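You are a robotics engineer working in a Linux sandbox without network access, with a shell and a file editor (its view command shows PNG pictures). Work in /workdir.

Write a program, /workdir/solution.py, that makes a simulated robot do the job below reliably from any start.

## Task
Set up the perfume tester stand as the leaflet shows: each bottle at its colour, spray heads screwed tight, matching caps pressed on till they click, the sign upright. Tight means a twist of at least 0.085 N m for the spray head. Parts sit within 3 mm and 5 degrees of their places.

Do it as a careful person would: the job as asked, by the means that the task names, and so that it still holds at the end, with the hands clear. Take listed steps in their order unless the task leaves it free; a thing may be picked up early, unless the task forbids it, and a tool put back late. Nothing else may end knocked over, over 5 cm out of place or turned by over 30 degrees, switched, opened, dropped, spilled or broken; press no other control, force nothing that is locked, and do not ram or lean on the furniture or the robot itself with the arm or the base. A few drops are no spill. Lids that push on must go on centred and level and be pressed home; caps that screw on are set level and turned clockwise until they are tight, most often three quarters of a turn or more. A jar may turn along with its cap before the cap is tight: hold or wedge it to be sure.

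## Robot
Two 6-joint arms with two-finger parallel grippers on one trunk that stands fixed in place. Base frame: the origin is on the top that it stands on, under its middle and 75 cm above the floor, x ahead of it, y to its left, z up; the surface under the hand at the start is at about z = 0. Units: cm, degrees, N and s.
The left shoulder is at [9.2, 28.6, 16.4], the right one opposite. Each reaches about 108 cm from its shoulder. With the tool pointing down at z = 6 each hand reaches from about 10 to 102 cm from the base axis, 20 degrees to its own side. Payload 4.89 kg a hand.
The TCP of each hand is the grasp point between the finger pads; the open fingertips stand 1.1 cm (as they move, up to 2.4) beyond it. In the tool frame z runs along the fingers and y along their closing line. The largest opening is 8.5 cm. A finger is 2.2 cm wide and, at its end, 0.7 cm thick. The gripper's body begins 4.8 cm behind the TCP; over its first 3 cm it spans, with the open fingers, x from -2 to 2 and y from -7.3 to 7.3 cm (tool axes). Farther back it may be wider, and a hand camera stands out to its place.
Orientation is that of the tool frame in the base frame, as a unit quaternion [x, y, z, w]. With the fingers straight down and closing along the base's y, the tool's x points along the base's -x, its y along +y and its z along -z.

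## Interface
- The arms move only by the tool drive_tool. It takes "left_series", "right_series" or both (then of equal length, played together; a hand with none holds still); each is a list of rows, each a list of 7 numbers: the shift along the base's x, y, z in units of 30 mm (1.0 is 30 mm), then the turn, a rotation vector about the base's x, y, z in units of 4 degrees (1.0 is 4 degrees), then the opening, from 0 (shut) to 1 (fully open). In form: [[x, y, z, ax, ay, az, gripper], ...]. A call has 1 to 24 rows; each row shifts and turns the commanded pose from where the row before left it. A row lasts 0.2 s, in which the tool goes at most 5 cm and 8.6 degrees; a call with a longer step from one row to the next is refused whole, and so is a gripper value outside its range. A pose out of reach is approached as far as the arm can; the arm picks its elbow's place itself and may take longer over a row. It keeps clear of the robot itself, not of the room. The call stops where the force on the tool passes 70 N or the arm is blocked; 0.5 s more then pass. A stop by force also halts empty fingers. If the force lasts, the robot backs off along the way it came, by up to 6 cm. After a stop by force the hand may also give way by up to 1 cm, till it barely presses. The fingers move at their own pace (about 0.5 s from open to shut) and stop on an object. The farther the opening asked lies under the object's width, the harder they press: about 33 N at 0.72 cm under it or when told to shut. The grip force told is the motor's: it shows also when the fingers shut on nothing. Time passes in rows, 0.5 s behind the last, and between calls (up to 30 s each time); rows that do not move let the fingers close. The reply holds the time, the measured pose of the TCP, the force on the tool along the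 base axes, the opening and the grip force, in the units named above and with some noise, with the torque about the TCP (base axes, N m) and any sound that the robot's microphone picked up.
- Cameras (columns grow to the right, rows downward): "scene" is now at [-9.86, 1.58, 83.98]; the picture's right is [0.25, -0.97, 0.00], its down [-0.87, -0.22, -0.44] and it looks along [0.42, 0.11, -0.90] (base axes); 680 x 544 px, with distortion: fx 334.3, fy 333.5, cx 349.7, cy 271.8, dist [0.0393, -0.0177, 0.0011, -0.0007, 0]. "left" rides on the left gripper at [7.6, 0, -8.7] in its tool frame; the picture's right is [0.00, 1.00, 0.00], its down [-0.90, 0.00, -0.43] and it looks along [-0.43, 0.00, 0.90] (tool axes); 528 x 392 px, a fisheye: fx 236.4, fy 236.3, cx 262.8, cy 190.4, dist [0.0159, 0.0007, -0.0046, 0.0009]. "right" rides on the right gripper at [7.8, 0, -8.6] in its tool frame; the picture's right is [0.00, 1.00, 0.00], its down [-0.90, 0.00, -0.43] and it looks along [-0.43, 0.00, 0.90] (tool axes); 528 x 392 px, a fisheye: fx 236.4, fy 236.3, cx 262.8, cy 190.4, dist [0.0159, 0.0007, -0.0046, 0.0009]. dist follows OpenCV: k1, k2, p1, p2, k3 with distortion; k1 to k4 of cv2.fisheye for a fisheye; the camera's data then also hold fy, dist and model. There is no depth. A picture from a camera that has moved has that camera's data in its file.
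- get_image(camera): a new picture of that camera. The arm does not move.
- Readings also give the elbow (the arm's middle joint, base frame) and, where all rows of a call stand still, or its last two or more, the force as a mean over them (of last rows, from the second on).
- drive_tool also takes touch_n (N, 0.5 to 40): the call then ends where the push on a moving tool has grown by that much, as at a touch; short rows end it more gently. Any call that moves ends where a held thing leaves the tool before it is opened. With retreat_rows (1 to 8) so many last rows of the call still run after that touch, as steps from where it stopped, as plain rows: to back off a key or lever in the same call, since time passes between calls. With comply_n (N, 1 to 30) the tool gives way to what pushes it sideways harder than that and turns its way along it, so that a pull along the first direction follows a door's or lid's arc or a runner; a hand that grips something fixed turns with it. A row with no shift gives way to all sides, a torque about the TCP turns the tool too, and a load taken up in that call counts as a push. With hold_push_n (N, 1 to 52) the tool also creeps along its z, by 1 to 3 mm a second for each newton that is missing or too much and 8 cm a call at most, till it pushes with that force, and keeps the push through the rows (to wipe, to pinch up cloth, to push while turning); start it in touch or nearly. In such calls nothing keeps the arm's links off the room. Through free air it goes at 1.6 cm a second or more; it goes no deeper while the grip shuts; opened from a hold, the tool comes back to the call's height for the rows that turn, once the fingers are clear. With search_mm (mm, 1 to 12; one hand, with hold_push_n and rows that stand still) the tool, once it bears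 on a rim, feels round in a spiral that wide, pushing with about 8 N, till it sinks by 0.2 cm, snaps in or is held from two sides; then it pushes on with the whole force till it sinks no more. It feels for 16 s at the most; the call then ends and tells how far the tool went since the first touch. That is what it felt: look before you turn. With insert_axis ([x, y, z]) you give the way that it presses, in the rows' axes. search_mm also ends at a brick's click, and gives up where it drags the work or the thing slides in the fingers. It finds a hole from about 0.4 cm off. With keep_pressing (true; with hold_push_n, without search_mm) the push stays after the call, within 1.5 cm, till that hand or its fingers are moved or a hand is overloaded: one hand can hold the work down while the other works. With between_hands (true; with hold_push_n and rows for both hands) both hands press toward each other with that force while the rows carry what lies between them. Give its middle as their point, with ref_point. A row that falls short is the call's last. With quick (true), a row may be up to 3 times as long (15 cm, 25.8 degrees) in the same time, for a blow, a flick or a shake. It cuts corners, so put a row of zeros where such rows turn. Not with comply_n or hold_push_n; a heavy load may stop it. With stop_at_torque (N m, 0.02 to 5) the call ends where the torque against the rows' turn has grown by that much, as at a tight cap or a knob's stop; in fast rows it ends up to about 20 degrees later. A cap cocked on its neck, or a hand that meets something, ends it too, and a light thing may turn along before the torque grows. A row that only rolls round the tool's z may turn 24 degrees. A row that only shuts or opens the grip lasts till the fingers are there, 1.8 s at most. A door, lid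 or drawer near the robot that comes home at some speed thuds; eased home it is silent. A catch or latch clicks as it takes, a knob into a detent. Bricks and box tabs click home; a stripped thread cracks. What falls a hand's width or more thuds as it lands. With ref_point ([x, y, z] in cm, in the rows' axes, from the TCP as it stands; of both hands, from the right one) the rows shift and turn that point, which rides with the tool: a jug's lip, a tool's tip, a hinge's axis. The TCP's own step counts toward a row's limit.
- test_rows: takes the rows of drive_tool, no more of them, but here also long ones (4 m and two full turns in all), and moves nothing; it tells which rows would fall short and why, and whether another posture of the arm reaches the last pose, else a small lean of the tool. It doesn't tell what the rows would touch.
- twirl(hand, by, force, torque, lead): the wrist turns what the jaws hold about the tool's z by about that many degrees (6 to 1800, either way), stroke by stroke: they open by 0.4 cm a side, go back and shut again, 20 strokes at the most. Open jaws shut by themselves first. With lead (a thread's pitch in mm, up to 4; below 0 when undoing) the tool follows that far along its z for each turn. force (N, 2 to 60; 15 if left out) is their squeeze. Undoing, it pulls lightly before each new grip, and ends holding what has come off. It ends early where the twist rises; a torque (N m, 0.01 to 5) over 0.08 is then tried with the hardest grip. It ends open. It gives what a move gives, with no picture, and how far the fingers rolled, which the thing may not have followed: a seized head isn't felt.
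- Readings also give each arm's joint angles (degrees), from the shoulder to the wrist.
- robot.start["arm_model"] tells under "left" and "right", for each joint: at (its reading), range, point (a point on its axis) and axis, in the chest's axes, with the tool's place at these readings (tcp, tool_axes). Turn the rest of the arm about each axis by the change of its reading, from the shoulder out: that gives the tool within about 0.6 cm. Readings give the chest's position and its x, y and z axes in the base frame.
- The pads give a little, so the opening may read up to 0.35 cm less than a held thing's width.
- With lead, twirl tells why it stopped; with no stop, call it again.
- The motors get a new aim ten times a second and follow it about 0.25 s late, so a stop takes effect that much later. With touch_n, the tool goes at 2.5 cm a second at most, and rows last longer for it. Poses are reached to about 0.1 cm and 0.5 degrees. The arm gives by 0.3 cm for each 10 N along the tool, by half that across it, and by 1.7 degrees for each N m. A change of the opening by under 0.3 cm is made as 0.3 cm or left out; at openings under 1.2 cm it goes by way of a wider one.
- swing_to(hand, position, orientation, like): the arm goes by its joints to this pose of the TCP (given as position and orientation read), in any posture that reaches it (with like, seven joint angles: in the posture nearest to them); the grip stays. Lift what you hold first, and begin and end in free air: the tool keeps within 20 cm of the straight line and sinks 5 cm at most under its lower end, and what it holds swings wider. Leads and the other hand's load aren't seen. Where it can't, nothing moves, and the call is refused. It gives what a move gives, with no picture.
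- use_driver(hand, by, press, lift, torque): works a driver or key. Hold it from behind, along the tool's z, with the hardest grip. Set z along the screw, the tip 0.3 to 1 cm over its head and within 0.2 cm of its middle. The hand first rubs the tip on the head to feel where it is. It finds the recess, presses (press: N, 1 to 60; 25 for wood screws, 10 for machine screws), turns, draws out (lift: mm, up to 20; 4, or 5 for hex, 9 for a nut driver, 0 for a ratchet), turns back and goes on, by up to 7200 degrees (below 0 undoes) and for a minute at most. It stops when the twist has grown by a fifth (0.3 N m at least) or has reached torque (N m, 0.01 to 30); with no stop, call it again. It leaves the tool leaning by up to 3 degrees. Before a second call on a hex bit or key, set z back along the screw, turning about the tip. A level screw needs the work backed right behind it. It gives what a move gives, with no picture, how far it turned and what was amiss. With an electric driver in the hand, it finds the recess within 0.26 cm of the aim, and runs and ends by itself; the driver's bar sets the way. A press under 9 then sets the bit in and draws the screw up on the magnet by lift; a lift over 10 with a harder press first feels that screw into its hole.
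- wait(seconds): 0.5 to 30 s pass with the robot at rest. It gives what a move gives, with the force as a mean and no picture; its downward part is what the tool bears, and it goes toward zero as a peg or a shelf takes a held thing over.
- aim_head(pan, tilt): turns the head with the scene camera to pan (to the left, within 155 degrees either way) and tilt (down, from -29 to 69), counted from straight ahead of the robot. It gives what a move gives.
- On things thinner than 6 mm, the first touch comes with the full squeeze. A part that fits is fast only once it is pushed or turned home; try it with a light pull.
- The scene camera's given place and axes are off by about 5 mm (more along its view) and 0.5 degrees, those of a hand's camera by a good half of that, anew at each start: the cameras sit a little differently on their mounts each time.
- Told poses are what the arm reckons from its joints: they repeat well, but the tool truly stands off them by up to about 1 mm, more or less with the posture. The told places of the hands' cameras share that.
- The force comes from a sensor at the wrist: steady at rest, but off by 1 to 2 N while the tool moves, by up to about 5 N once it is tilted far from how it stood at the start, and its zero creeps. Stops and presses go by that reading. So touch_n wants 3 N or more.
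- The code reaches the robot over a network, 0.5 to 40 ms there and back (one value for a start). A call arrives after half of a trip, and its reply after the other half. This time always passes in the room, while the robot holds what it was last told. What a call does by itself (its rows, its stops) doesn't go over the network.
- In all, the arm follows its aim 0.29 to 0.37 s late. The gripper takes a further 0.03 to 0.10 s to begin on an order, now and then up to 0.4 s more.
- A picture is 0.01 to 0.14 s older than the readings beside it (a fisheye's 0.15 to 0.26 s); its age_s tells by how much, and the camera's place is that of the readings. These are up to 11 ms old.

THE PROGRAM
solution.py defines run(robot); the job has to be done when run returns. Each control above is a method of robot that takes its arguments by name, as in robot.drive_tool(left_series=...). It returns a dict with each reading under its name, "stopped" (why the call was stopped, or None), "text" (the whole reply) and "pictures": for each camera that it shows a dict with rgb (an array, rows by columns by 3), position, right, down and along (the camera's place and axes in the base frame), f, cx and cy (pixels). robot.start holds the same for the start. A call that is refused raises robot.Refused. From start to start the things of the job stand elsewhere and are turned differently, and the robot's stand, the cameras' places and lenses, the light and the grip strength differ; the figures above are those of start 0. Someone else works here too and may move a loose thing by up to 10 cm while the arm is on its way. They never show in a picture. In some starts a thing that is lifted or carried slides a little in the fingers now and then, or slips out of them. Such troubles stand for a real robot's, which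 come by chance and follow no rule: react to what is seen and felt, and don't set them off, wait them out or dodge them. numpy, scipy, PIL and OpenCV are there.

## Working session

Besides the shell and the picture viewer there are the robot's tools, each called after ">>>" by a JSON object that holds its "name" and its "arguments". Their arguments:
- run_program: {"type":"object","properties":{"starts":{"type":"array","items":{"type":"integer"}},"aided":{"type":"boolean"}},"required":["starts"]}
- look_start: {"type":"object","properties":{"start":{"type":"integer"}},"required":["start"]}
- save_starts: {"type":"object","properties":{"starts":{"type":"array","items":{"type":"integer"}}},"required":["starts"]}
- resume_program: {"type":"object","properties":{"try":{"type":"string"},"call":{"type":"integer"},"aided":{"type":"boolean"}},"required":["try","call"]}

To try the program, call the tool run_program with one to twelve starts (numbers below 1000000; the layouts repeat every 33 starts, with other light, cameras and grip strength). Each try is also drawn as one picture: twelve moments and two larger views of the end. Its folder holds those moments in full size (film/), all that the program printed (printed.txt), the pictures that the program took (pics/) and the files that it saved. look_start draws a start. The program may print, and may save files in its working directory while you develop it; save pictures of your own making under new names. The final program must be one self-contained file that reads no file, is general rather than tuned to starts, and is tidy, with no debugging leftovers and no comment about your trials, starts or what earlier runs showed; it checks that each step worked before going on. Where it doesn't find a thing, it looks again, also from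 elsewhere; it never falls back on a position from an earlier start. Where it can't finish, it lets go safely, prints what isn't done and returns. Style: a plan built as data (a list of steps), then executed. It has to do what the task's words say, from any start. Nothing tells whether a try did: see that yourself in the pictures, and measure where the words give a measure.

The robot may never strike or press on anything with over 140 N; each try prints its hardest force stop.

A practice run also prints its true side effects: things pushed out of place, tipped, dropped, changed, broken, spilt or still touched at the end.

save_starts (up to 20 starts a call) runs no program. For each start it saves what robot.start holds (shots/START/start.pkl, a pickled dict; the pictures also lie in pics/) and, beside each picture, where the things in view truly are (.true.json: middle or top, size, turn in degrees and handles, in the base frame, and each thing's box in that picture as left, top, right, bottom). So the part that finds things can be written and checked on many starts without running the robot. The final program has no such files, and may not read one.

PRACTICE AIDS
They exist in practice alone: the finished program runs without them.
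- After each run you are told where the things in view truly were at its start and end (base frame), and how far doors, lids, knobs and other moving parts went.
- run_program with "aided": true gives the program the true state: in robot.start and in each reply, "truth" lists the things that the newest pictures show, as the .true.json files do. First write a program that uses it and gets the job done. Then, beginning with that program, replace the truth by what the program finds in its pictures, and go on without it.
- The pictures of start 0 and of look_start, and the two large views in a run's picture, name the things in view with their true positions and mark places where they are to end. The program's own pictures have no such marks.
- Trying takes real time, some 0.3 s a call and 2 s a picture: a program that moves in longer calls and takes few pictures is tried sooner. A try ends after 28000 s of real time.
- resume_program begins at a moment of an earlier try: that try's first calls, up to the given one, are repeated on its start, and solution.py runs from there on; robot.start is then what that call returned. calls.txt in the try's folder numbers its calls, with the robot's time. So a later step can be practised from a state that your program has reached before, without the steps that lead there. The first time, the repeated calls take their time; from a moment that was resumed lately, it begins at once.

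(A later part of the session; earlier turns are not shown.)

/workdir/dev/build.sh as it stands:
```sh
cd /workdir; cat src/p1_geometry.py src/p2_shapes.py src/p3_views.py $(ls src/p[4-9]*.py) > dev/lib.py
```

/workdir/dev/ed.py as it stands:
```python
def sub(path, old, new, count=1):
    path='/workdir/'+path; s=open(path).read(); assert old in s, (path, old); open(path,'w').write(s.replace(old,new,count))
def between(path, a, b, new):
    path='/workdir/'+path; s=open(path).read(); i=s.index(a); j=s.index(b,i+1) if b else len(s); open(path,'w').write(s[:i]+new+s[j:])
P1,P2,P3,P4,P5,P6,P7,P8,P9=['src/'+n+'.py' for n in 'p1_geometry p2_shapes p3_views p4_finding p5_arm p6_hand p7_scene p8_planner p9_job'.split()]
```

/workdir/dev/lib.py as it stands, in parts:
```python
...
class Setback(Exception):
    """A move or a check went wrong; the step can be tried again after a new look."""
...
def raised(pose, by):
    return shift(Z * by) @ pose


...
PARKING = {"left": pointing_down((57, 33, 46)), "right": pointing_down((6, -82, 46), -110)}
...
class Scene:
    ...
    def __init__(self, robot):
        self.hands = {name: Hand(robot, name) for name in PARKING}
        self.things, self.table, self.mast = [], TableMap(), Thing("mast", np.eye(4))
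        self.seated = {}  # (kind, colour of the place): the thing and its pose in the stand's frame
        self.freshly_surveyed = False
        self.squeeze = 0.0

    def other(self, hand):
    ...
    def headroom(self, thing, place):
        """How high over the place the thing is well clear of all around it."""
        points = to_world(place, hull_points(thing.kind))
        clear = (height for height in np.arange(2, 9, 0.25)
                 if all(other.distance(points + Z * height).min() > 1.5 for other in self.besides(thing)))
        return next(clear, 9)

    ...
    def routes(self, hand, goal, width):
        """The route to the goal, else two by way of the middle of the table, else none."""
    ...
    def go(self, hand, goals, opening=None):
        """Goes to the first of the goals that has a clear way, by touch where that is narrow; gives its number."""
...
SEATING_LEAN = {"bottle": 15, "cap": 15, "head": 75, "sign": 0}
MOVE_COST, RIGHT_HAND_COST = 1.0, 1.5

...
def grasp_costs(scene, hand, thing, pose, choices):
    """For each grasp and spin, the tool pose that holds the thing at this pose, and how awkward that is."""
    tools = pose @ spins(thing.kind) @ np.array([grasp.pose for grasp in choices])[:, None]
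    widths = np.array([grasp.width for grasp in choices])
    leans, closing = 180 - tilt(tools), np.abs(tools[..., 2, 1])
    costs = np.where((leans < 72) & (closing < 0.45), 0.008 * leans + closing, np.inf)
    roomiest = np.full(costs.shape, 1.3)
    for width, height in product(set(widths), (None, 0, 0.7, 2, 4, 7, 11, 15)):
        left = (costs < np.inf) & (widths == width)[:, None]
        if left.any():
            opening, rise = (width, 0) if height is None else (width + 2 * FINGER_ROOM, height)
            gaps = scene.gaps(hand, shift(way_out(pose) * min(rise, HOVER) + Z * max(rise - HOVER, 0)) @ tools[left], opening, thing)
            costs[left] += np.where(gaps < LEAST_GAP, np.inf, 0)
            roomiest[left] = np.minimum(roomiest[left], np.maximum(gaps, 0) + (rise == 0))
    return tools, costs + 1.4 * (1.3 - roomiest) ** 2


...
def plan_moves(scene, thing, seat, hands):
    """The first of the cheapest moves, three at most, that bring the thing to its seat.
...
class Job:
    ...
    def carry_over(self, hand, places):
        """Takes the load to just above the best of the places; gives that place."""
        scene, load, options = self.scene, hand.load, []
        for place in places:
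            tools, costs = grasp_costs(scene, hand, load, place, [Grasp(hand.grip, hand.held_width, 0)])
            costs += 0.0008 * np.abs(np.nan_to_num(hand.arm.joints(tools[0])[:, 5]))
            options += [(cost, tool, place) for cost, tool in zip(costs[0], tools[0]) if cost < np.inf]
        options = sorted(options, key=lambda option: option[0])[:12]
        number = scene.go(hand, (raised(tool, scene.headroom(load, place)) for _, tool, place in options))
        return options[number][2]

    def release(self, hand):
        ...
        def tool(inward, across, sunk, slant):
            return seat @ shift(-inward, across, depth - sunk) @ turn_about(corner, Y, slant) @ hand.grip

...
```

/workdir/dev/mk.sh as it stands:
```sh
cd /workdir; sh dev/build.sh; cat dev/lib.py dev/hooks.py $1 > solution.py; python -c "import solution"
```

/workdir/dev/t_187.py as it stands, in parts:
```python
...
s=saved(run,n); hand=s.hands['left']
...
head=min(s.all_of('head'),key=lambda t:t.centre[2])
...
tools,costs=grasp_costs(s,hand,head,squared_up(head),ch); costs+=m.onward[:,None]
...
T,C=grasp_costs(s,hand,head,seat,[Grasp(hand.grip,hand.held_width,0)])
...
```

```bash
cd /workdir; cat src/p1*.py src/p2*.py src/p3*.py
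```

```text
"""Sets up the perfume tester stand: bottles, spray heads, caps and sign, in the leaflet's order.

The hand cameras find every thing by fitting its outline to the pictures.  A small planner picks
grasps and routes that keep clear of all that was seen; parts that lie awkwardly are first moved
or stood up.  Lengths are in cm, angles in degrees, and poses are 4 x 4 matrices in the base frame.
"""
from contextlib import suppress
from dataclasses import dataclass
from functools import lru_cache, partial
from itertools import product

import cv2
import numpy as np
from scipy import ndimage
from scipy.spatial.distance import cdist
from scipy.spatial.transform import Rotation

X, Y, Z = np.eye(3)


class Setback(Exception):
    """A move or a check went wrong; the step can be tried again after a new look."""


# ---------------------------------------------------------------------------------- poses

def unit(vectors):
    return vectors / (np.linalg.norm(vectors, axis=-1, keepdims=True) + 1e-12)


def shift(*offset):
    pose = np.eye(4)
    pose[:3, 3] = np.ravel(offset)
    return pose


def turn(axis, degrees):
    pose = np.eye(4)
    pose[:3, :3] = Rotation.from_rotvec(unit(np.asarray(axis, float)) * degrees, degrees=True).as_matrix()
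    return pose


def turn_about(point, axis, degrees):
    return shift(point) @ turn(axis, degrees) @ shift(-np.asarray(point))


def turn_onto(source, target):
    """The shortest turn that takes one direction onto another."""
    axis = np.cross(source, target)
    return turn(axis if np.linalg.norm(axis) > 1e-9 else X, angle_between(source, target))


def inverse(pose):
    return np.linalg.inv(pose)


def to_world(pose, points):
    return points @ np.swapaxes(pose[..., :3, :3], -1, -2) + (pose[..., None, :3, 3] if pose.ndim > 2 else pose[:3, 3])


def to_local(pose, points):
    return (points - pose[:3, 3]) @ pose[:3, :3]


def angle_between(a, b):
    return np.degrees(np.arccos(np.clip((unit(a) * unit(b)).sum(-1), -1, 1)))


def turn_between(a, b):
    """The rotation vector, in the base frame, that takes pose a to pose b."""
    return Rotation.from_matrix(b[..., :3, :3] @ np.swapaxes(a[..., :3, :3], -1, -2)).as_rotvec(degrees=True)


def tilt(pose):
    return angle_between(pose[..., :3, 2], Z)


def heading(vector):
    return np.degrees(np.arctan2(vector[1], vector[0]))


def pointing_down(position, yaw=0.0):
    """A tool pose with the fingers down; at yaw 0 the camera is on the side of the robot."""
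    return shift(position) @ turn(Z, yaw) @ turn(Y, 180)


# ---------------------------------------------------------------------------------- shapes

COLOURS = ("pink", "yellow", "blue", "green")
BOTTLE_WIDTH, BOTTLE_SHOULDER, BOTTLE_HEIGHT = 3.6, 6.23, 7.6
CAP_WIDTH, CAP_HEIGHT = 3.27, 3.8
COLLAR_WIDTH, COLLAR_FOOT, COLLAR_TOP, HEAD_HEIGHT = 2.36, 4.57, 6.23, 7.6
SIGN_WIDTH, SIGN_THICKNESS, SIGN_HEIGHT = 12.0, 0.5, 15.0
STAND_TOP, POCKET_FLOOR, SLOT_FLOOR, SLOT_DEPTH = 3.6, 1.2, 1.6, 2.0
POCKET_PITCH, POCKET_ROW, LABEL_ROW, SLOT_ROW = 6.4, -1.2, -4.5, 4.4
SEAT_HEIGHTS = {"bottle": POCKET_FLOOR, "head": 3.4, "cap": 7.43}
BOARD_TOP, RACK_ROW, RACK_TOP, RACK_PITCH = 0.8, 4.3, 5.8, 7.2
HOLDER_ROW, HOLDER_MIDDLE, HOLDER_TOP = 10.5, 7.0, 2.6


class Shape:
    """Solids to keep clear of and edge samples to find in pictures, in a thing's own frame.

    An edge sample has a point, a tangent, the normals of its two faces, a radius of rounding, the
    direction that leaves its paint, and the name of that paint ("own" is the thing's colour).
    """

    def __init__(self):
        self.solids, self._samples = [], []

    def edge(self, points, tangent, faces, outward, paint, radius=0.0):
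        vectors = [np.broadcast_to(np.asarray(v, float), points.shape) for v in (points, tangent, *faces, outward)]
        self._samples.append((*vectors, np.full(len(points), radius), np.full(len(points), paint, object)))

    def line(self, a, b, faces, outward, paint, radius=0.0, spacing=0.45):
        count = int(np.clip(np.linalg.norm(b - a) / spacing, 1, 16))
        steps = (np.arange(count) + 0.5) / count
        self.edge(a + (b - a) * (0.04 + 0.92 * steps)[:, None], unit(b - a), faces, outward, paint, radius)

    def ring(self, centre, radius, paint, up=Z, rounding=0.0, flat=False):
        angles = np.linspace(0, 2 * np.pi, int(np.clip(16 * radius, 4, 24)), endpoint=False)
        radial = np.outer(np.cos(angles), X) + np.outer(np.sin(angles), Y)
        faces, outward = ((up, up), radial) if flat else ((up, radial), up + radial)
        self.edge(centre + radial * (radius - rounding) - up * rounding, np.cross(Z, radial), faces, outward, paint, rounding)

    def patch(self, centre, u, v, paint):
        normal = unit(np.cross(u, v))
        for side, along in ((u, v), (-u, v), (v, u), (-v, u)):
            self.line(centre + side - along, centre + side + along, (normal, normal), unit(side), paint)

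    def box(self, low, high, paint, rounding=0.0):
        centre, half = np.add(high, low) / 2, np.subtract(high, low) / 2
        self.solids.append((False, centre, half))
        for k, a, b in product(range(3), (1, -1), (1, -1)):
            along, first, second = np.roll(np.eye(3), -k, axis=0) * [[1], [a], [b]]
            middle, reach = centre + (first + second) * (half - rounding), along * (half - rounding)
            self.line(middle - reach, middle + reach, (first, second), first + second, paint, rounding)

    def cylinder(self, low, high, radius, paint, ends=(-1, 1), rounding=0.0):
        self.solids.append((True, Z * (low + high) / 2, np.array([radius, radius, (high - low) / 2])))
        for side in (1, -1):
            self.line(Z * low, Z * high, (0 * Z, 0 * Z), side * X, paint, side * radius, spacing=0.3)
        for end in ends:
            self.ring(Z * (high if end > 0 else low), radius, paint, Z * end, rounding if end > 0 else 0.0)

    def finished(self):
        (self.points, self.tangents, self.first, self.second, self.outward,
         self.radii, self.paints) = (np.concatenate(column) for column in zip(*self._samples))
        corners = np.array([c + s * h for _, c, h in self.solids for s in (1, -1)])
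        self.centre = (corners.max(0) + corners.min(0)) / 2
        self.reach = np.linalg.norm(corners.max(0) - self.centre)
        return self

    def distance(self, points):
        """Signed distance from points of the own frame to the solids."""
        nearest = np.inf
        for is_round, centre, half in self.solids:
            x, y, z = np.moveaxis(np.abs(points - centre), -1, 0)
            gaps = (np.hypot(x, y) - half[0], z - half[2]) if is_round else (x - half[0], y - half[1], z - half[2])
            outside = np.sqrt(sum(np.maximum(gap, 0) ** 2 for gap in gaps))
            nearest = np.minimum(nearest, outside + np.minimum(np.maximum.reduce(gaps), 0))
        return nearest

    def depth(self, eye, ways, grow):
        """How far each ray from the eye goes till it meets the solids, grown by so much."""
        nearest, ways = np.full(len(ways), np.inf), ways + 1e-9
        for is_round, centre, half in self.solids:
            start, half = eye - centre, half + grow
            a, b = (-half - start) / ways, (half - start) / ways
            enter, leave = np.minimum(a, b).max(1), np.maximum(a, b).min(1)
            if is_round:
                square, mixed = (ways[:, :2] ** 2).sum(1), ways[:, :2] @ start[:2]
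                root = np.sqrt(np.maximum(mixed ** 2 - square * (start[:2] @ start[:2] - half[0] ** 2), 0))
                enter, leave = np.maximum(enter, (-mixed - root) / square), np.minimum(leave, (root - mixed) / square)
            nearest = np.where((leave > enter) & (enter > 0), np.minimum(nearest, enter), nearest)
        return nearest

    def outline(self, eye):
        """The edge samples that face the eye: their numbers, points and ways out of their paint."""
        sight = eye - self.points
        across = np.cross(self.tangents, sight)
        span, length = np.linalg.norm(across, axis=1), np.linalg.norm(sight, axis=1)
        limb = ~self.first.any(1)
        toward = unit(np.cross(across, self.tangents))
        across = unit(across) * np.sign(np.where(limb, self.radii, (across * self.outward).sum(1)))[:, None]
        radii = np.abs(self.radii)[:, None]
        points = self.points + radii * unit(across + toward * radii / span[:, None])
        first, second = ((sight * face).sum(1) / length for face in (self.first, self.second))
        flat = (self.first == self.second).all(1)
        shown = limb | (np.maximum(first, second) > 0.2) & (flat | (first * second < 0) | (self.radii == 0))
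        crease = ~flat & (np.minimum(first, second) > 0)
        chosen = np.flatnonzero(shown & (span > 0.3 * length))
        return chosen, points[chosen], across[chosen], crease[chosen]


def pocket_x(colour):
    return (COLOURS.index(colour) - 1.5) * POCKET_PITCH


def bottle_shape():
    shape, half = Shape(), BOTTLE_WIDTH / 2
    shape.box((-half, -half, 0), (half, half, BOTTLE_SHOULDER), "own", rounding=0.32)
    shape.cylinder(BOTTLE_SHOULDER, BOTTLE_HEIGHT, 0.88, "own", ends=(1,), rounding=0.05)
    shape.ring(Z * BOTTLE_HEIGHT, 0.57, "dark", flat=True)
    for face in (X, -X, Y, -Y):
        shape.patch(face * half + Z * 4.25, np.cross(Z, face) * 1.41, Z * 1.13, "white")
    return shape.finished()


def cap_shape():
    shape = Shape()
    shape.cylinder(0, CAP_HEIGHT, CAP_WIDTH / 2, "own", rounding=0.19)
    return shape.finished()


def head_shape():
    shape = Shape()
    shape.cylinder(0, COLLAR_FOOT, 0.16, "grey", ends=(-1,))
    shape.cylinder(COLLAR_FOOT, COLLAR_TOP, COLLAR_WIDTH / 2, "grey")
    shape.cylinder(COLLAR_TOP, HEAD_HEIGHT, 0.69, "grey", ends=(1,), rounding=0.07)
    return shape.finished()


def sign_shape():
    shape, half = Shape(), np.array([SIGN_WIDTH, SIGN_THICKNESS, 0]) / 2
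    shape.box(-half, half + Z * SIGN_HEIGHT, "grey")
    for face in (Y, -Y):
        shape.patch(face * half + Z * 13.53, np.cross(Z, face) * 5.77, Z * 1.25, "dark")
    return shape.finished()


def stand_shape():
    shape = Shape()
    shape.box((-13.5, -5.8, 0), (13.5, 5.8, STAND_TOP), "grey")
    for colour in COLOURS:
        shape.patch(np.array([pocket_x(colour), POCKET_ROW, STAND_TOP]), X * 1.87, Y * 1.87, "any")
        shape.patch(np.array([pocket_x(colour), LABEL_ROW, STAND_TOP]), X * 2.49, Y * 0.89, colour)
    shape.patch(np.array([0, SLOT_ROW, STAND_TOP]), X * 6.05, Y * 0.29, "dark")
    return shape.finished()


def board_shape():
    shape = Shape()
    shape.box((-12.5, -14.5, 0), (12.5, 14.5, BOARD_TOP), "wood")
    shape.box((RACK_ROW - 1.3, -13.5, BOARD_TOP), (RACK_ROW + 1.3, 13.5, RACK_TOP), "any")
    shape.box((HOLDER_ROW - 1.1, HOLDER_MIDDLE - 7, BOARD_TOP), (HOLDER_ROW + 1.1, HOLDER_MIDDLE + 7, HOLDER_TOP), "any")
    for k in range(4):
        shape.ring(np.array([RACK_ROW, (k - 1.5) * RACK_PITCH, RACK_TOP]), 0.41, "dark", flat=True)
    return shape.finished()


def mast_shape():
    shape = Shape()
    shape.cylinder(0, 10.5, 7.6, "dark")
    shape.box((-14, -5, 0), (1.5, 3.5, 90), "dark")
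    return shape.finished()


SHAPES = {"bottle": bottle_shape(), "cap": cap_shape(), "head": head_shape(), "sign": sign_shape(),
          "stand": stand_shape(), "board": board_shape(), "mast": mast_shape()}


@dataclass(eq=False)
class Thing:
    """Something in the room.  Its frame has z along its axis and the origin in the middle of its foot."""
    kind: str
    pose: np.ndarray
    colour: str = None
    held: bool = False
    clicked: bool = False
    screwed: float = 0.0

    @property
    def shape(self):
        return SHAPES[self.kind]

    @property
    def centre(self):
        return to_world(self.pose, self.shape.centre)

    @property
    def axis(self):
        return self.pose[:3, 2]

    def paint_numbers(self, samples):
        return np.array([PAINTS.index(self.colour if name == "own" else name) for name in self.shape.paints[samples]])

    def at(self, pose):
        return Thing(self.kind, pose, self.colour, self.held)

    def distance(self, points):
        return self.shape.distance(to_local(self.pose, points))

    def depth(self, eye, ways, grow):
        depths, sight = np.full(len(ways), np.inf), self.centre - eye
        near = np.flatnonzero(sight @ sight - (ways @ sight) ** 2 < (self.shape.reach + grow) ** 2)
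        if len(near):
            depths[near] = self.shape.depth(to_local(self.pose, eye), ways[near] @ self.pose[:3, :3], grow)
        return depths

    def __str__(self):
        name = "spray head" if self.kind == "head" else self.kind
        return f"{self.colour} {name}" if self.colour else name


@lru_cache
def hull_points(kind):
    """Points on the surface of a part, to keep it clear of other things while it is carried."""
    points = []
    for is_round, centre, half in SHAPES[kind].solids:
        axes = [np.linspace(-1, 1, int(np.ceil(2 * h / 1.3)) + 1) for h in half]
        if is_round:
            grid = [(np.cos(a), np.sin(a), z) for a in np.arange(8) * np.pi / 4 for z in axes[2]]
        else:
            grid = [p for p in product(*axes) if np.abs(p).max() == 1]
        points.append(centre + half * np.array(grid))
    return np.concatenate(points)


# ---------------------------------------------------------------------------------- pictures

HUES = {"pink": (292, 362, 0.12), "yellow": (43, 75, 0.15), "blue": (178, 228, 0.18), "green": (95, 168, 0.15),
        "wood": (12, 43, 0.2), "cloth": (238, 284, 0.2)}
PAINTS = (*HUES, "grey", "white", "dark", "any")
CLOTH_TINT = np.array([0.70, 0.58, 1.0])


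def ramp(values, low, high):
    return np.clip((values - low) / (high - low), 0, 1)


def paint_maps(rgb):
    """How well each pixel shows each of PAINTS, with the colour cast taken from the table cloth."""
    hue, saturation, value = cv2.split(cv2.cvtColor(rgb, cv2.COLOR_RGB2HSV))
    cloth = (np.abs(hue - 262) < 24) & (saturation > 0.28) & (value > 0.3) & (value < 0.97)
    if cloth.sum() > 2000:
        gains = CLOTH_TINT / np.median(rgb[cloth] / rgb[cloth][:, 2:], axis=0)
        gains = (gains / gains.max()).astype(np.float32)
        rgb = rgb * (gains + (1 - gains) * rgb ** 8)
    hue, saturation, value = cv2.split(cv2.cvtColor(cv2.GaussianBlur(rgb, (0, 0), 0.6), cv2.COLOR_RGB2HSV))
    lit, glare = ramp(value, 0.08, 0.16), 0.45 * ramp(rgb.min(2), 0.8, 0.95)
    hue -= 11 * (hue < 70) * ramp(rgb[..., 0], 0.9, 0.98) * ramp(-saturation, -0.6, -0.4)  # overexposed wood turns yellow
    maps = [ramp((high - low) / 2 - np.abs((hue - (high + low) / 2 + 180) % 360 - 180), -3, 3)
            * ramp(saturation, pale, pale + 0.12) * lit for low, high, pale in HUES.values()]
    maps[:len(COLOURS)] = np.maximum(maps[:len(COLOURS)], glare)
    return np.array(maps + [ramp(-saturation, -0.32, -0.14) * lit, 2 * rgb.min(2), -2 * rgb.max(2), 0 * hue])


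def nudge(values):
    """The pose that shifts by the first three values and turns by the last three."""
    pose = shift(values[:3])
    pose[:3, :3] = Rotation.from_rotvec(values[3:], degrees=True).as_matrix()
    return pose


def sample(image, pixels, method=cv2.INTER_LINEAR):
    return cv2.remap(image, pixels.astype(np.float32), None, method, borderMode=cv2.BORDER_REPLICATE)


class View:
    """A picture of a hand's fisheye camera.  The hand's mount corrects the camera's told pose."""

    def __init__(self, picture, hand, close):
        self.hand, self.close, self.told = hand, close, shift(picture["position"])
        self.told[:3, :3] = np.column_stack([picture["right"], picture["down"], picture["along"]])
        self.focal, self.middle = np.array([picture["f"], picture["fy"]]), np.array([picture["cx"], picture["cy"]])
        self.lens = [*picture["dist"][::-1], 1]
        self.rgb = picture["rgb"].astype(np.float32) / 255
        self.paints = paint_maps(self.rgb)
        self.clear = self.clear_of_gripper()

    @property
    def pose(self):
        return self.told @ nudge(self.hand.mount)

    def project(self, points, pose=None):
        local = to_local(self.pose if pose is None else pose, points)
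        off_axis = np.hypot(local[..., :1], local[..., 1:2]) + 1e-9
        angle = np.arctan2(off_axis, local[..., 2:])
        bent = angle * np.polyval(self.lens, np.minimum(angle, 1.2) ** 2)
        return self.middle + self.focal * local[..., :2] * bent / off_axis

    def clear_of_gripper(self):
        """The pixels inside the lens's circle that the gripper doesn't cover."""
        balls = gripper_balls(round(self.hand.width, 1))
        centres = to_world(self.hand.pose, balls[:, :3])
        ahead = to_local(self.pose, centres)[:, 2] > 2.5
        sizes = self.focal[0] * np.maximum(balls[:, 3], 0.1) / np.linalg.norm(centres - self.pose[:3, 3], axis=1)
        covered, clear = np.zeros((2, *self.rgb.shape[:2]), np.uint8)
        for pixel, size in zip(self.project(centres[ahead]), sizes[ahead]):
            cv2.circle(covered, pixel.round().astype(int), int(size) + 2, 1, -1)
        cv2.circle(clear, self.middle.astype(int), int(1.06 * self.focal[0]), 1, -1)
        clear[cv2.morphologyEx(np.maximum.accumulate(covered), cv2.MORPH_CLOSE, np.ones((13, 13))) > 0] = 0
        return cv2.erode(clear, np.ones((5, 5)), borderValue=0) > 0

    def beside(self, things):
        """The pixels that lie outside the things' silhouettes."""
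        covered = np.zeros(self.clear.shape, np.uint8)
        for thing in things:
            cv2.fillConvexPoly(covered, cv2.convexHull(self.project(to_world(thing.pose, hull_points(thing.kind))).astype(np.int32)), 1)
        return covered == 0

    def shows(self, points, things, held=False, grow=0.1):
        """Which points are in the picture with none of the things in front, and at which pixels."""
        pose = self.pose
        pixels, eye = self.project(points, pose), pose[:3, 3]
        columns, rows = np.clip(pixels.round(), 0, np.array(self.clear.shape[::-1]) - 1).astype(int).T
        shown = self.clear[rows, columns] | held
        sight = points[shown] - eye
        ways, lengths = unit(sight), np.linalg.norm(sight, axis=1)
        shown[shown] = np.all([thing.depth(eye, ways, grow) > lengths - 0.5 for thing in things], axis=0)
        return shown, rows, columns

    def edges(self, thing, others, reach):
        """Looks for the thing's edges up to so many pixels from where they should be.

        Gives the samples' points in the thing's frame, their normals in the picture, and how far
        along these an edge of the right paint lies (NaN where there is none).  From close by, any
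        edge counts a little for a load, a shiny head or the sign, which may all show against their own paint.
        """
        pose, shape = self.pose, thing.shape
        eye = to_local(thing.pose, pose[:3, 3])
        chosen, local, outward, crease = shape.outline(eye)
        keep = self.shows(to_world(thing.pose, local), [other for other in others if other is not thing], thing.held)[0]
        keep &= shape.depth(eye, unit(local - eye), -0.1) > np.linalg.norm(local - eye, axis=1) - 0.1
        chosen, local, outward, crease = chosen[keep], local[keep], outward[keep], crease[keep]
        if len(local) < 2:
            return np.zeros((0, 3)), np.zeros((0, 2)), np.zeros(0)
        pixels, ahead, outside = self.project(to_world(thing.pose, local + 0.02 * np.array(
            [0 * local, shape.tangents[chosen], outward])).reshape(3, -1, 3), pose)
        normals = unit(ahead - pixels)[:, ::-1] * (1, -1)
        normals *= np.sign(((outside - pixels) * normals).sum(1))[:, None]
        steps = np.arange(-reach - 2, reach + 2.1, 0.5)
        probes = pixels[:, None] + normals[:, None] * steps[:, None]
        colours = sample(self.rgb, probes, cv2.INTER_CUBIC)
        contrast = np.linalg.norm(colours[:, 2:] - colours[:, :-2], axis=2)
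        before, peak, after = contrast[:, 2:-4], contrast[:, 3:-3], contrast[:, 4:-2]
        numbers = thing.paint_numbers(chosen)
        paint = sample(self.paints.reshape(-1, self.paints.shape[2]), probes + np.outer(numbers, (0, len(self.rgb)))[:, None])
        leaves = np.maximum(ramp(paint[:, 1:-7] - paint[:, 7:-1], 0.05, 0.4), 0.35 * (self.close and (thing.held or thing.kind in ("head", "sign"))))
        leaves[crease | (numbers == PAINTS.index("any"))] = 1
        merit = np.sqrt(peak) * leaves * (peak >= before) * (peak > after) * (peak > 0.03) / (1 + (steps[4:-4] / reach) ** 2)
        best = np.arange(len(local)), merit.argmax(1)
        offsets = steps[4:-4][best[1]] + 0.25 * (before - after)[best] / (before - 2 * peak + after - 1e-9)[best]
        return local, normals, np.where(merit[best] > 0, offsets, np.nan)

    def support(self, thing, others):
        """For each edge sample in view, how well the picture bears it out (0 to 1)."""
        return np.nan_to_num(np.exp(-(self.edges(thing, others, 2)[2] / 1.1) ** 2))


# ---------------------------------------------------------------------------------- fitting

FREE = (1, 1, 1, 15, 15, 15)
SLIDING = (1, 1, 0, 0, 0, 15)
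RESTING = (1, 1, 0.05, 1, 1, 15)
IN_GRIP = (0.2, 0.1, 0.1, 0.2, 1, 0.5)
PIVOTED = (0.2, 0.1, 0.1, 0.2, 3, 0.5)
EDGE_ON = (0, 0.05, 0, 0.4, 0, 0.5)
IN_HOLDER = (0.15, 0.15, 0.05, 1, 1, 1)
IN_SLOT = (0.03, 0.03, 0, 0.2, 0.2, 0.2)
MOUNT = (0.4, 0.4, 0.6, 0.4, 0.4, 0.4)


def fit(views, things, others, spread, reaches=(5, 3, 2), axes=None, with_mount=False):
    """Moves the things, and if asked the camera's mount, so that their edges meet those in the views.

    The spread tells how far a thing may be off along and about the given axes (the base's by default).
    """
    hand, others = views[0].hand, [*others, *(thing for thing in things if thing not in others)]
    frames = [shift(thing.centre) for thing in things]
    for frame in frames:
        frame[:3, :3] = np.eye(3) if axes is None else axes[:3, :3]
    origins, mount = [inverse(frame) @ thing.pose for frame, thing in zip(frames, things)], hand.mount
    scale = np.concatenate([np.multiply(MOUNT, with_mount), np.tile(spread, len(things))])
    basis = np.diag(scale)[scale > 0]

    def apply(state):
        values = (state @ basis).reshape(-1, 6)
        hand.mount = mount + values[0]
        for thing, frame, origin, value in zip(things, frames, origins, values[1:]):
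            thing.pose = frame @ nudge(value) @ origin

    def positions(state):
        apply(state)
        return np.concatenate([(view.project(to_world(thing.pose, local)) * normals).sum(1)
                               for view, thing, local, normals, _ in matches])

    state, trust = np.zeros(len(basis)), 0.2 if views[0].close else 1.0  # errors in one picture are much alike
    for reach in reaches:
        matches = [(view, thing, *view.edges(thing, others, reach)) for view in views for thing in things]
        offsets = np.concatenate([match[-1] for match in matches])
        found = np.isfinite(offsets)
        now = positions(state)
        slopes = np.array([positions(state + 1e-3 * axis) - now for axis in np.eye(len(state))]).T[found] / 1e-3
        offsets, step = offsets[found], 0 * state
        for tolerance in reach * np.array([1, 0.6, 0.4, 0.3, 0.3]):
            weighted = trust * slopes.T / (1 + ((offsets - slopes @ step) / tolerance) ** 2)
            step = np.linalg.solve(weighted @ slopes + np.eye(len(state)), weighted @ offsets - state)
        state = state + step
        apply(state)


def support(views, thing, others):
    """The share of the thing's edges that the views bear out; few edges in view count against it."""
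    shares = np.concatenate([view.support(thing, others) for view in views])
    return shares.sum() / (len(shares) + 8)


def rated_fit(views, guess, others, spread, reaches, axes=None):
    """Fits the guess; gives its support and its pose."""
    fit(views, [guess], others, spread, reaches, axes)
    return support(views, guess, others), guess.pose


def best_first(options):
    """Sorts options that begin with their rating."""
    return sorted(options, key=lambda option: -option[0])


def best_of(options):
    return best_first(options)[0]
```

```bash
cd /workdir; cat src/p4*.py
```

```text
# ---------------------------------------------------------------------------------- finding

LANDMARKS = {  # kind: the paint, place and size of a blob that gives it away
    "stand": ("green", (pocket_x("green"), LABEL_ROW, STAND_TOP), 0.9), "board": ("wood", (0, 0, BOARD_TOP), 7.0),
    "bottle": ("own", (0, 0, 3.0), 1.2), "cap": ("own", (0, 0, 2.0), 1.1), "head": ("grey", (0, 0, 5.9), 0.7)}
FIXTURES = ("stand", "board")
GREY = PAINTS.index("grey")
ENOUGH_SUPPORT = {"stand": 0.38, "board": 0.4, "sign": 0.4, "bottle": 0.38, "cap": 0.48, "head": 0.47}


def body_points(kind):
    """The hull of a part without a spray head's tube, which may hang in a hole."""
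    points = hull_points(kind)
    return points[points[:, 2] >= COLLAR_FOOT - 0.01] if kind == "head" else points


def settled(kind, poses, known):
    """The poses raised or lowered till the part rests on the table or on a fixture."""
    points, poses = to_world(poses, body_points(kind)), poses.copy()
    ground = np.zeros(points.shape[:2])
    for fixture in (thing for thing in known if thing.kind in FIXTURES):
        local = to_local(fixture.pose, points)[..., :2]
        for _, centre, half in fixture.shape.solids:
            ground = np.maximum(ground, (np.abs(local - centre[:2]) < half[:2] - 0.1).all(-1) * (centre[2] + half[2]))
    poses[:, 2, 3] += np.maximum((ground - points[..., 2]).max(1), -poses[:, 2, 3])
    return poses


def overlaps(thing, others):
    """Whether the thing reaches into one of the others, or is that very thing once more."""
    points = to_world(thing.pose, body_points(thing.kind))
    return any(other.distance(points).min() < -0.6 or other.kind == thing.kind and other.distance(points.mean(0)) < 0
               for other in others if other is not thing)


class Space:
    """A grid over the table whose cells hold how well the views agree on each paint there."""

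    def __init__(self, views, known, step, height):
        eyes = np.array([view.pose[:2, 3] for view in views])
        self.views, self.step, self.low = views, step, np.append(eyes.min(0) - 26, step / 2)
        axes = [np.arange(low, high, step) for low, high in zip(self.low, (*eyes.max(0) + 26, height))]
        self.cells = np.stack(np.meshgrid(*axes, indexing="ij"), axis=-1)
        points = self.cells.reshape(-1, 3)
        votes, counts = np.zeros((GREY + 1, len(points)), np.float32), np.zeros(len(points), np.float32)
        for view in views:
            shown, rows, columns = view.shows(points, known)
            paints = view.paints[:len(votes)].copy()
            paints[GREY] *= view.beside(thing for thing in known if thing.kind in ("stand", "sign"))
            votes[:, shown] += paints[:, rows[shown], columns[shown]]
            counts += shown
        self.agreement = (votes / (counts + 0.7)).reshape(-1, *self.cells.shape[:3])

    def read(self, paints, points):
        indices = np.clip(((points - self.low) / self.step).round().astype(int), 0, np.array(self.cells.shape[:3]) - 1)
        return self.agreement[(paints, *np.moveaxis(indices, -1, 0))]

    def blobs(self, paint, size, level=None):
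        """The middles of blobs of this paint, the clearest first; with a level, only at that height."""
        layers = slice(None) if level is None else slice(int(level / self.step), int(level / self.step) + 1)
        field, cells = self.agreement[PAINTS.index(paint)][:, :, layers], self.cells[:, :, layers]
        narrow, wide = (ndimage.gaussian_filter(field, np.multiply(sigmas, size / self.step)) for sigmas in ((0.8, 0.8, 0.8), (2, 2, 0.8)))
        contrast = narrow - wide
        peaks = (contrast == ndimage.maximum_filter(contrast, 2 * int(1.3 * size / self.step) + 1)) & (contrast > 0.07)
        return cells[peaks][np.argsort(-contrast[peaks])]

    def likeness(self, thing, poses):
        """For each pose, how much more of the thing's paint lies just inside its edges than just outside."""
        shape = thing.shape
        samples = np.flatnonzero(thing.paint_numbers(slice(None)) <= GREY)
        samples = samples[::len(samples) // 70 + 1]
        paints, outward = thing.paint_numbers(samples), unit(shape.outward[samples])
        surface = shape.points[samples] + np.abs(shape.radii[samples, None]) * outward
        label = 0.7 * (thing.kind == "bottle")
        inside, outside = (np.minimum(self.read(paints, points) + label * self.read(GREY, points), 1)
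                           for points in (to_world(poses, surface + outward * self.step * depth) for depth in (-0.6, 1.6)))
        if thing.kind in FIXTURES:
            inside += self.read(PAINTS.index("cloth"), to_world(poses, surface + outward * self.step * 1.6))
        return (inside - 0.7 * outside).mean(1)

    def guesses(self, thing, blob, known, keep=4):
        """The few likeliest and clearly different poses of the thing with its landmark near the blob."""
        random, (_, landmark, size) = np.random.default_rng(0), LANDMARKS[thing.kind]
        loose = thing.kind not in FIXTURES
        count = 3000 if loose else 15000
        angles = random.uniform(0, 360, (count, 3))
        angles[:, 1] = loose * np.choose(np.arange(count) % 6, [0, 90, 90, 90, angles[:, 1] / 2, angles[:, 1] / 12])
        angles[angles[:, 1] == 90, 2] = 0
        spread = np.array([1, 1, 0]) * max(0.7 * size, 0.8 * self.step)

        def rated(turns, places):
            poses = np.tile(np.eye(4), (len(places), 1, 1))
            poses[:, :3, :3], poses[:, :2, 3] = turns.as_matrix(), (places - turns.apply(landmark))[:, :2]
            poses = settled(thing.kind, poses, known) if loose else poses
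            return self.likeness(thing, poses), poses

        turns, places = Rotation.from_euler("ZXZ", angles, degrees=True), blob + random.normal(size=(count, 3)) * spread
        ratings, poses = rated(turns, places)
        for _ in range(keep):
            best = ratings.argmax()
            turned, place, telling = turns[best], places[best], poses[:, :3, 2 if loose else 0]
            ratings[angle_between(telling, telling[best]) < 40] = -1
            for share in (0.8, 0.4, 0.2, 0.1):
                tries = (Rotation.from_rotvec(random.normal(size=(150, 3)) * (0, 0, 10 * share), degrees=True) * turned,
                         place + random.normal(size=(150, 3)) * spread * share)
                rating, nearby = rated(*tries)
                turned, place = (choices[rating.argmax()] for choices in tries)
            yield thing.at(nearby[rating.argmax()])


def about_centre(thing, rotation):
    return thing.at(shift(thing.centre) @ rotation @ shift(-thing.centre) @ thing.pose)


def levelled(thing, known):
    """The part as it would rest if it stood upright or lay flat, whichever is nearer."""
    sides = np.vstack([thing.pose[:3, :3].T, -thing.pose[:3, :3].T])
    if thing.kind != "bottle":
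        sides = np.array([thing.axis, -thing.axis, unit(Z - thing.axis * thing.axis[2])])
    pose = about_centre(thing, turn_onto(sides[sides[:, 2].argmax()], Z)).pose
    return thing.at(settled(thing.kind, pose[None], known)[0])


def polished(views, guess, known):
    """The best of a free fit, a level one, and fits from further along the axis or turned round."""
    def rated(thing):
        fit(views, [thing], known, FREE, (3, 2, 2))
        level = levelled(thing, known)
        fit(views, [level], known, SLIDING, (3, 2, 2))
        afloat = abs(settled(thing.kind, thing.pose[None], known)[0, 2, 3] - thing.pose[2, 3]) > 0.5
        askew = thing.kind == "head" and tilt(thing.pose) < 12  # in the rack it can only be upright
        return [(support(views, level, known) - overlaps(level, known), level),
                (support(views, thing, known) - overlaps(thing, known) - 0.03 - 0.05 * afloat - 0.1 * askew, thing)]

    options = rated(guess)
    rating, thing = best_of(options)
    if thing.kind != "cap" and tilt(thing.pose) > 45 and rating > 0.3:
        middle = to_world(thing.pose, np.array(LANDMARKS[thing.kind][1]))
        for pose in (*(thing.pose @ shift(Z * step) for step in (-1.2, -0.6, 0.6, 1.2)), turn_about(middle, Z, 180) @ thing.pose):
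            options += rated(thing.at(pose))
    return best_of(options)


def mouth_contrast(views, cap, known, end):
    """How uneven the cap's end face looks: the closed end is plain, the open one shaded within."""
    angles = np.arange(16) * np.pi / 8
    face = np.array([(radius * np.cos(a), radius * np.sin(a), end * CAP_HEIGHT) for radius in (0.4, 0.8, 1.35) for a in angles])
    points, total, weights = to_world(cap.pose, face), 0.0, 0.0
    for view in views:
        sight = view.pose[:3, 3] - points.mean(0)
        facing = (2 * end - 1) * cap.axis @ unit(sight)
        if facing > 0.25 and view.shows(points, [other for other in known if other is not cap])[0].all():
            brightness, weight = sample(view.rgb, view.project(points)[None])[0].sum(1), (facing * 30 / np.linalg.norm(sight)) ** 2
            total, weights = total + weight * brightness.std() / brightness.mean(), weights + weight
    return total / weights if weights else np.nan


def right_way_round(views, cap, known):
    """The cap with its frame at its open end; an end that no view shows counts as halfway plain."""
    foot, top = (np.nan_to_num(mouth_contrast(views, cap, known, end), nan=0.13) for end in (0, 1))
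    return cap if foot >= top else cap.at(cap.pose @ turn_about(cap.shape.centre, X, 180))


def find(space, kind, colour, known, count=1, table=None):
    """Up to so many things of this kind that aren't known yet, the best borne out first; with a map, none amid clutter."""
    views, (paint, landmark, size) = space.views, LANDMARKS[kind]
    blobs = space.blobs(colour if paint == "own" else paint, size, landmark[2] if kind in FIXTURES else None)
    blobs = blobs if table is None else blobs[table.open_at(blobs)]
    blobs = [blob for blob in blobs[:60] if all(thing.distance(blob) > 0.2 for thing in known)][:14 if kind == "head" else 5]
    guesses = [guess for blob in blobs for guess in space.guesses(Thing(kind, None, colour), blob, known)]
    if kind == "board":  # its paint hardly tells its sides apart
        guesses = [about_centre(guess, turn(Z, angle)) for guess in guesses for angle in (0, 90, 180, 270)]
    rated, found = [], []
    for guess in (guess for guess in guesses if not overlaps(guess, known)):
        fit(views, [guess], known, SLIDING, (8, 5, 4) if kind in FIXTURES else (4, 2))
        rated.append((support(views, guess, known), guess))
    rated = best_first(rated)
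    if kind not in FIXTURES:
        rated = best_first(polished(views, guess, known) for _, guess in rated[:2 + 2 * count])
    for rating, thing in rated:
        if rating > ENOUGH_SUPPORT[kind] and len(found) < count and not overlaps(thing, found):
            found.append(right_way_round(views, thing, known) if kind == "cap" else thing)
    return found


def holder_place(board, along=0.0, lean=0.0):
    """The pose of the sign in the board's holder."""
    return board.pose @ shift(HOLDER_ROW, HOLDER_MIDDLE + along, BOARD_TOP) @ turn(Y, lean) @ turn(Z, -90)


def slot_place(lean=0.0):
    """The pose of the sign in the stand's slot, in the stand's frame."""
    return shift(0, SLOT_ROW, SLOT_FLOOR) @ turn_about(Z * SLOT_DEPTH / 2, X, lean)


def seat_in_stand(kind, colour):
    return slot_place() if kind == "sign" else shift(pocket_x(colour), POCKET_ROW, SEAT_HEIGHTS[kind])


def find_at_seats(views, kind, colour, stand, known):
    """Parts of this kind that aren't known yet and already sit at a place in the stand."""
    guesses = [Thing(kind, stand.pose @ seat_in_stand(kind, place), colour) for place in COLOURS if colour in (None, place)]
    return [guess for guess in guesses if not overlaps(guess, [thing for thing in known if thing.kind == kind])
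            and support(views, guess, known) > 0.33]


def find_on_stand(views, stand, known):
    """A spray head that lies on the stand.  Their paints are much alike, so it is told by its edges alone."""
    views = sorted(views, key=lambda view: angle_between(view.pose[:3, 3] - stand.centre, Z))[:3]
    for view in views:
        view.close = True
    poses = [stand.pose @ shift(x, y, STAND_TOP + COLLAR_WIDTH / 2) @ turn(Z, yaw) @ turn(X, 90) @ shift(-Z * (COLLAR_FOOT + COLLAR_TOP) / 2)
             for x, y, yaw in product(np.arange(-12.6, 13, 1.2), np.arange(-4.8, 5, 1.2), range(0, 360, 24))]
    rough = [rated_fit(views[:1], Thing("head", pose), known, SLIDING, (6, 3)) for pose in poses if not overlaps(Thing("head", pose), known)]
    rating, pose = best_of(rated_fit(views, Thing("head", pose), known, SLIDING, (4, 3, 2))
                           for _, pose in best_first(rough)[:40])
    return [Thing("head", pose)] if rating > 0.62 else []


def find_sign(views, board, stand, known):
    """The sign, if it stands in the holder or in the slot."""
    poses = [holder_place(board, along, lean) for along, lean in product((0, -1.5, 1.5), (-4, 0, 4))]
    poses += [stand.pose @ slot_place(lean) for lean in (-2, 2)]
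    rating, pose = best_of(rated_fit(views, Thing("sign", pose), known, (1, 0.3, 0.1, 4, 1, 2), (6, 4, 3, 2), pose) for pose in poses)
    return [Thing("sign", pose)] if rating > ENOUGH_SUPPORT["sign"] else []
```

```bash
cd /workdir/dev; export OMP_NUM_THREADS=1; python - <<'EOF'
from ed import *
sub(P9,'''        options = sorted(options, key=lambda option: option[0])[:12]
        number = scene.go(hand, (raised(tool, scene.headroom(load, place)) for _, tool, place in options))
        return options[number][2]
''','''        for _, tool, place in sorted(options, key=lambda option: option[0])[:12]:
            above = raised(tool, scene.headroom(load, place))
            if scene.routes(hand, above, hand.width):
                scene.go(hand, [above])
                return place
            scene.dead_ends.append(tool[:3, 3])
        raise Setback(f"there is no clear way for the {load}")
''')
sub(P7,'''        self.freshly_surveyed = False
        self.squeeze = 0.0
''','''        self.dead_ends = []  # places of the tool to which no route was found
        self.freshly_surveyed, self.squeeze = False, 0.0
''')
sub(P8,'''    roomiest = np.full(costs.shape, 1.3)
''','''    costs += sum(DEAD_END_COST * (np.linalg.norm(tools[..., :3, 3] - end, axis=2) < 0.6) for end in scene.dead_ends)
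    roomiest = np.full(costs.shape, 1.3)
''')
sub(P8,'MOVE_COST, RIGHT_HAND_COST = 1.0, 1.5','MOVE_COST, RIGHT_HAND_COST, DEAD_END_COST = 1.0, 1.5, 2.0')
EOF
cd ..; sh dev/mk.sh; cd dev; cat >> t_187.py <<'EOF'
head.held=False; hand.load=None; hand.pose=PARKING['left']
s.dead_ends.append(T[0,np.argmin(C[0])][:3,3])
m=plan_moves(s,head,seat,[hand]); print('cost',m.cost,m.last,m.destination[:3,3])
EOF
python t_187.py 030_start187 59 | tail -2
```

```text
start [ 5.    8.    9.29 10.24 11.19 12.14 13.09 14.04 14.99 15.94 18.38 19.71 20.66 21.61]
cost 4.020255564293926 False [19.69 -8.31  1.18]
```

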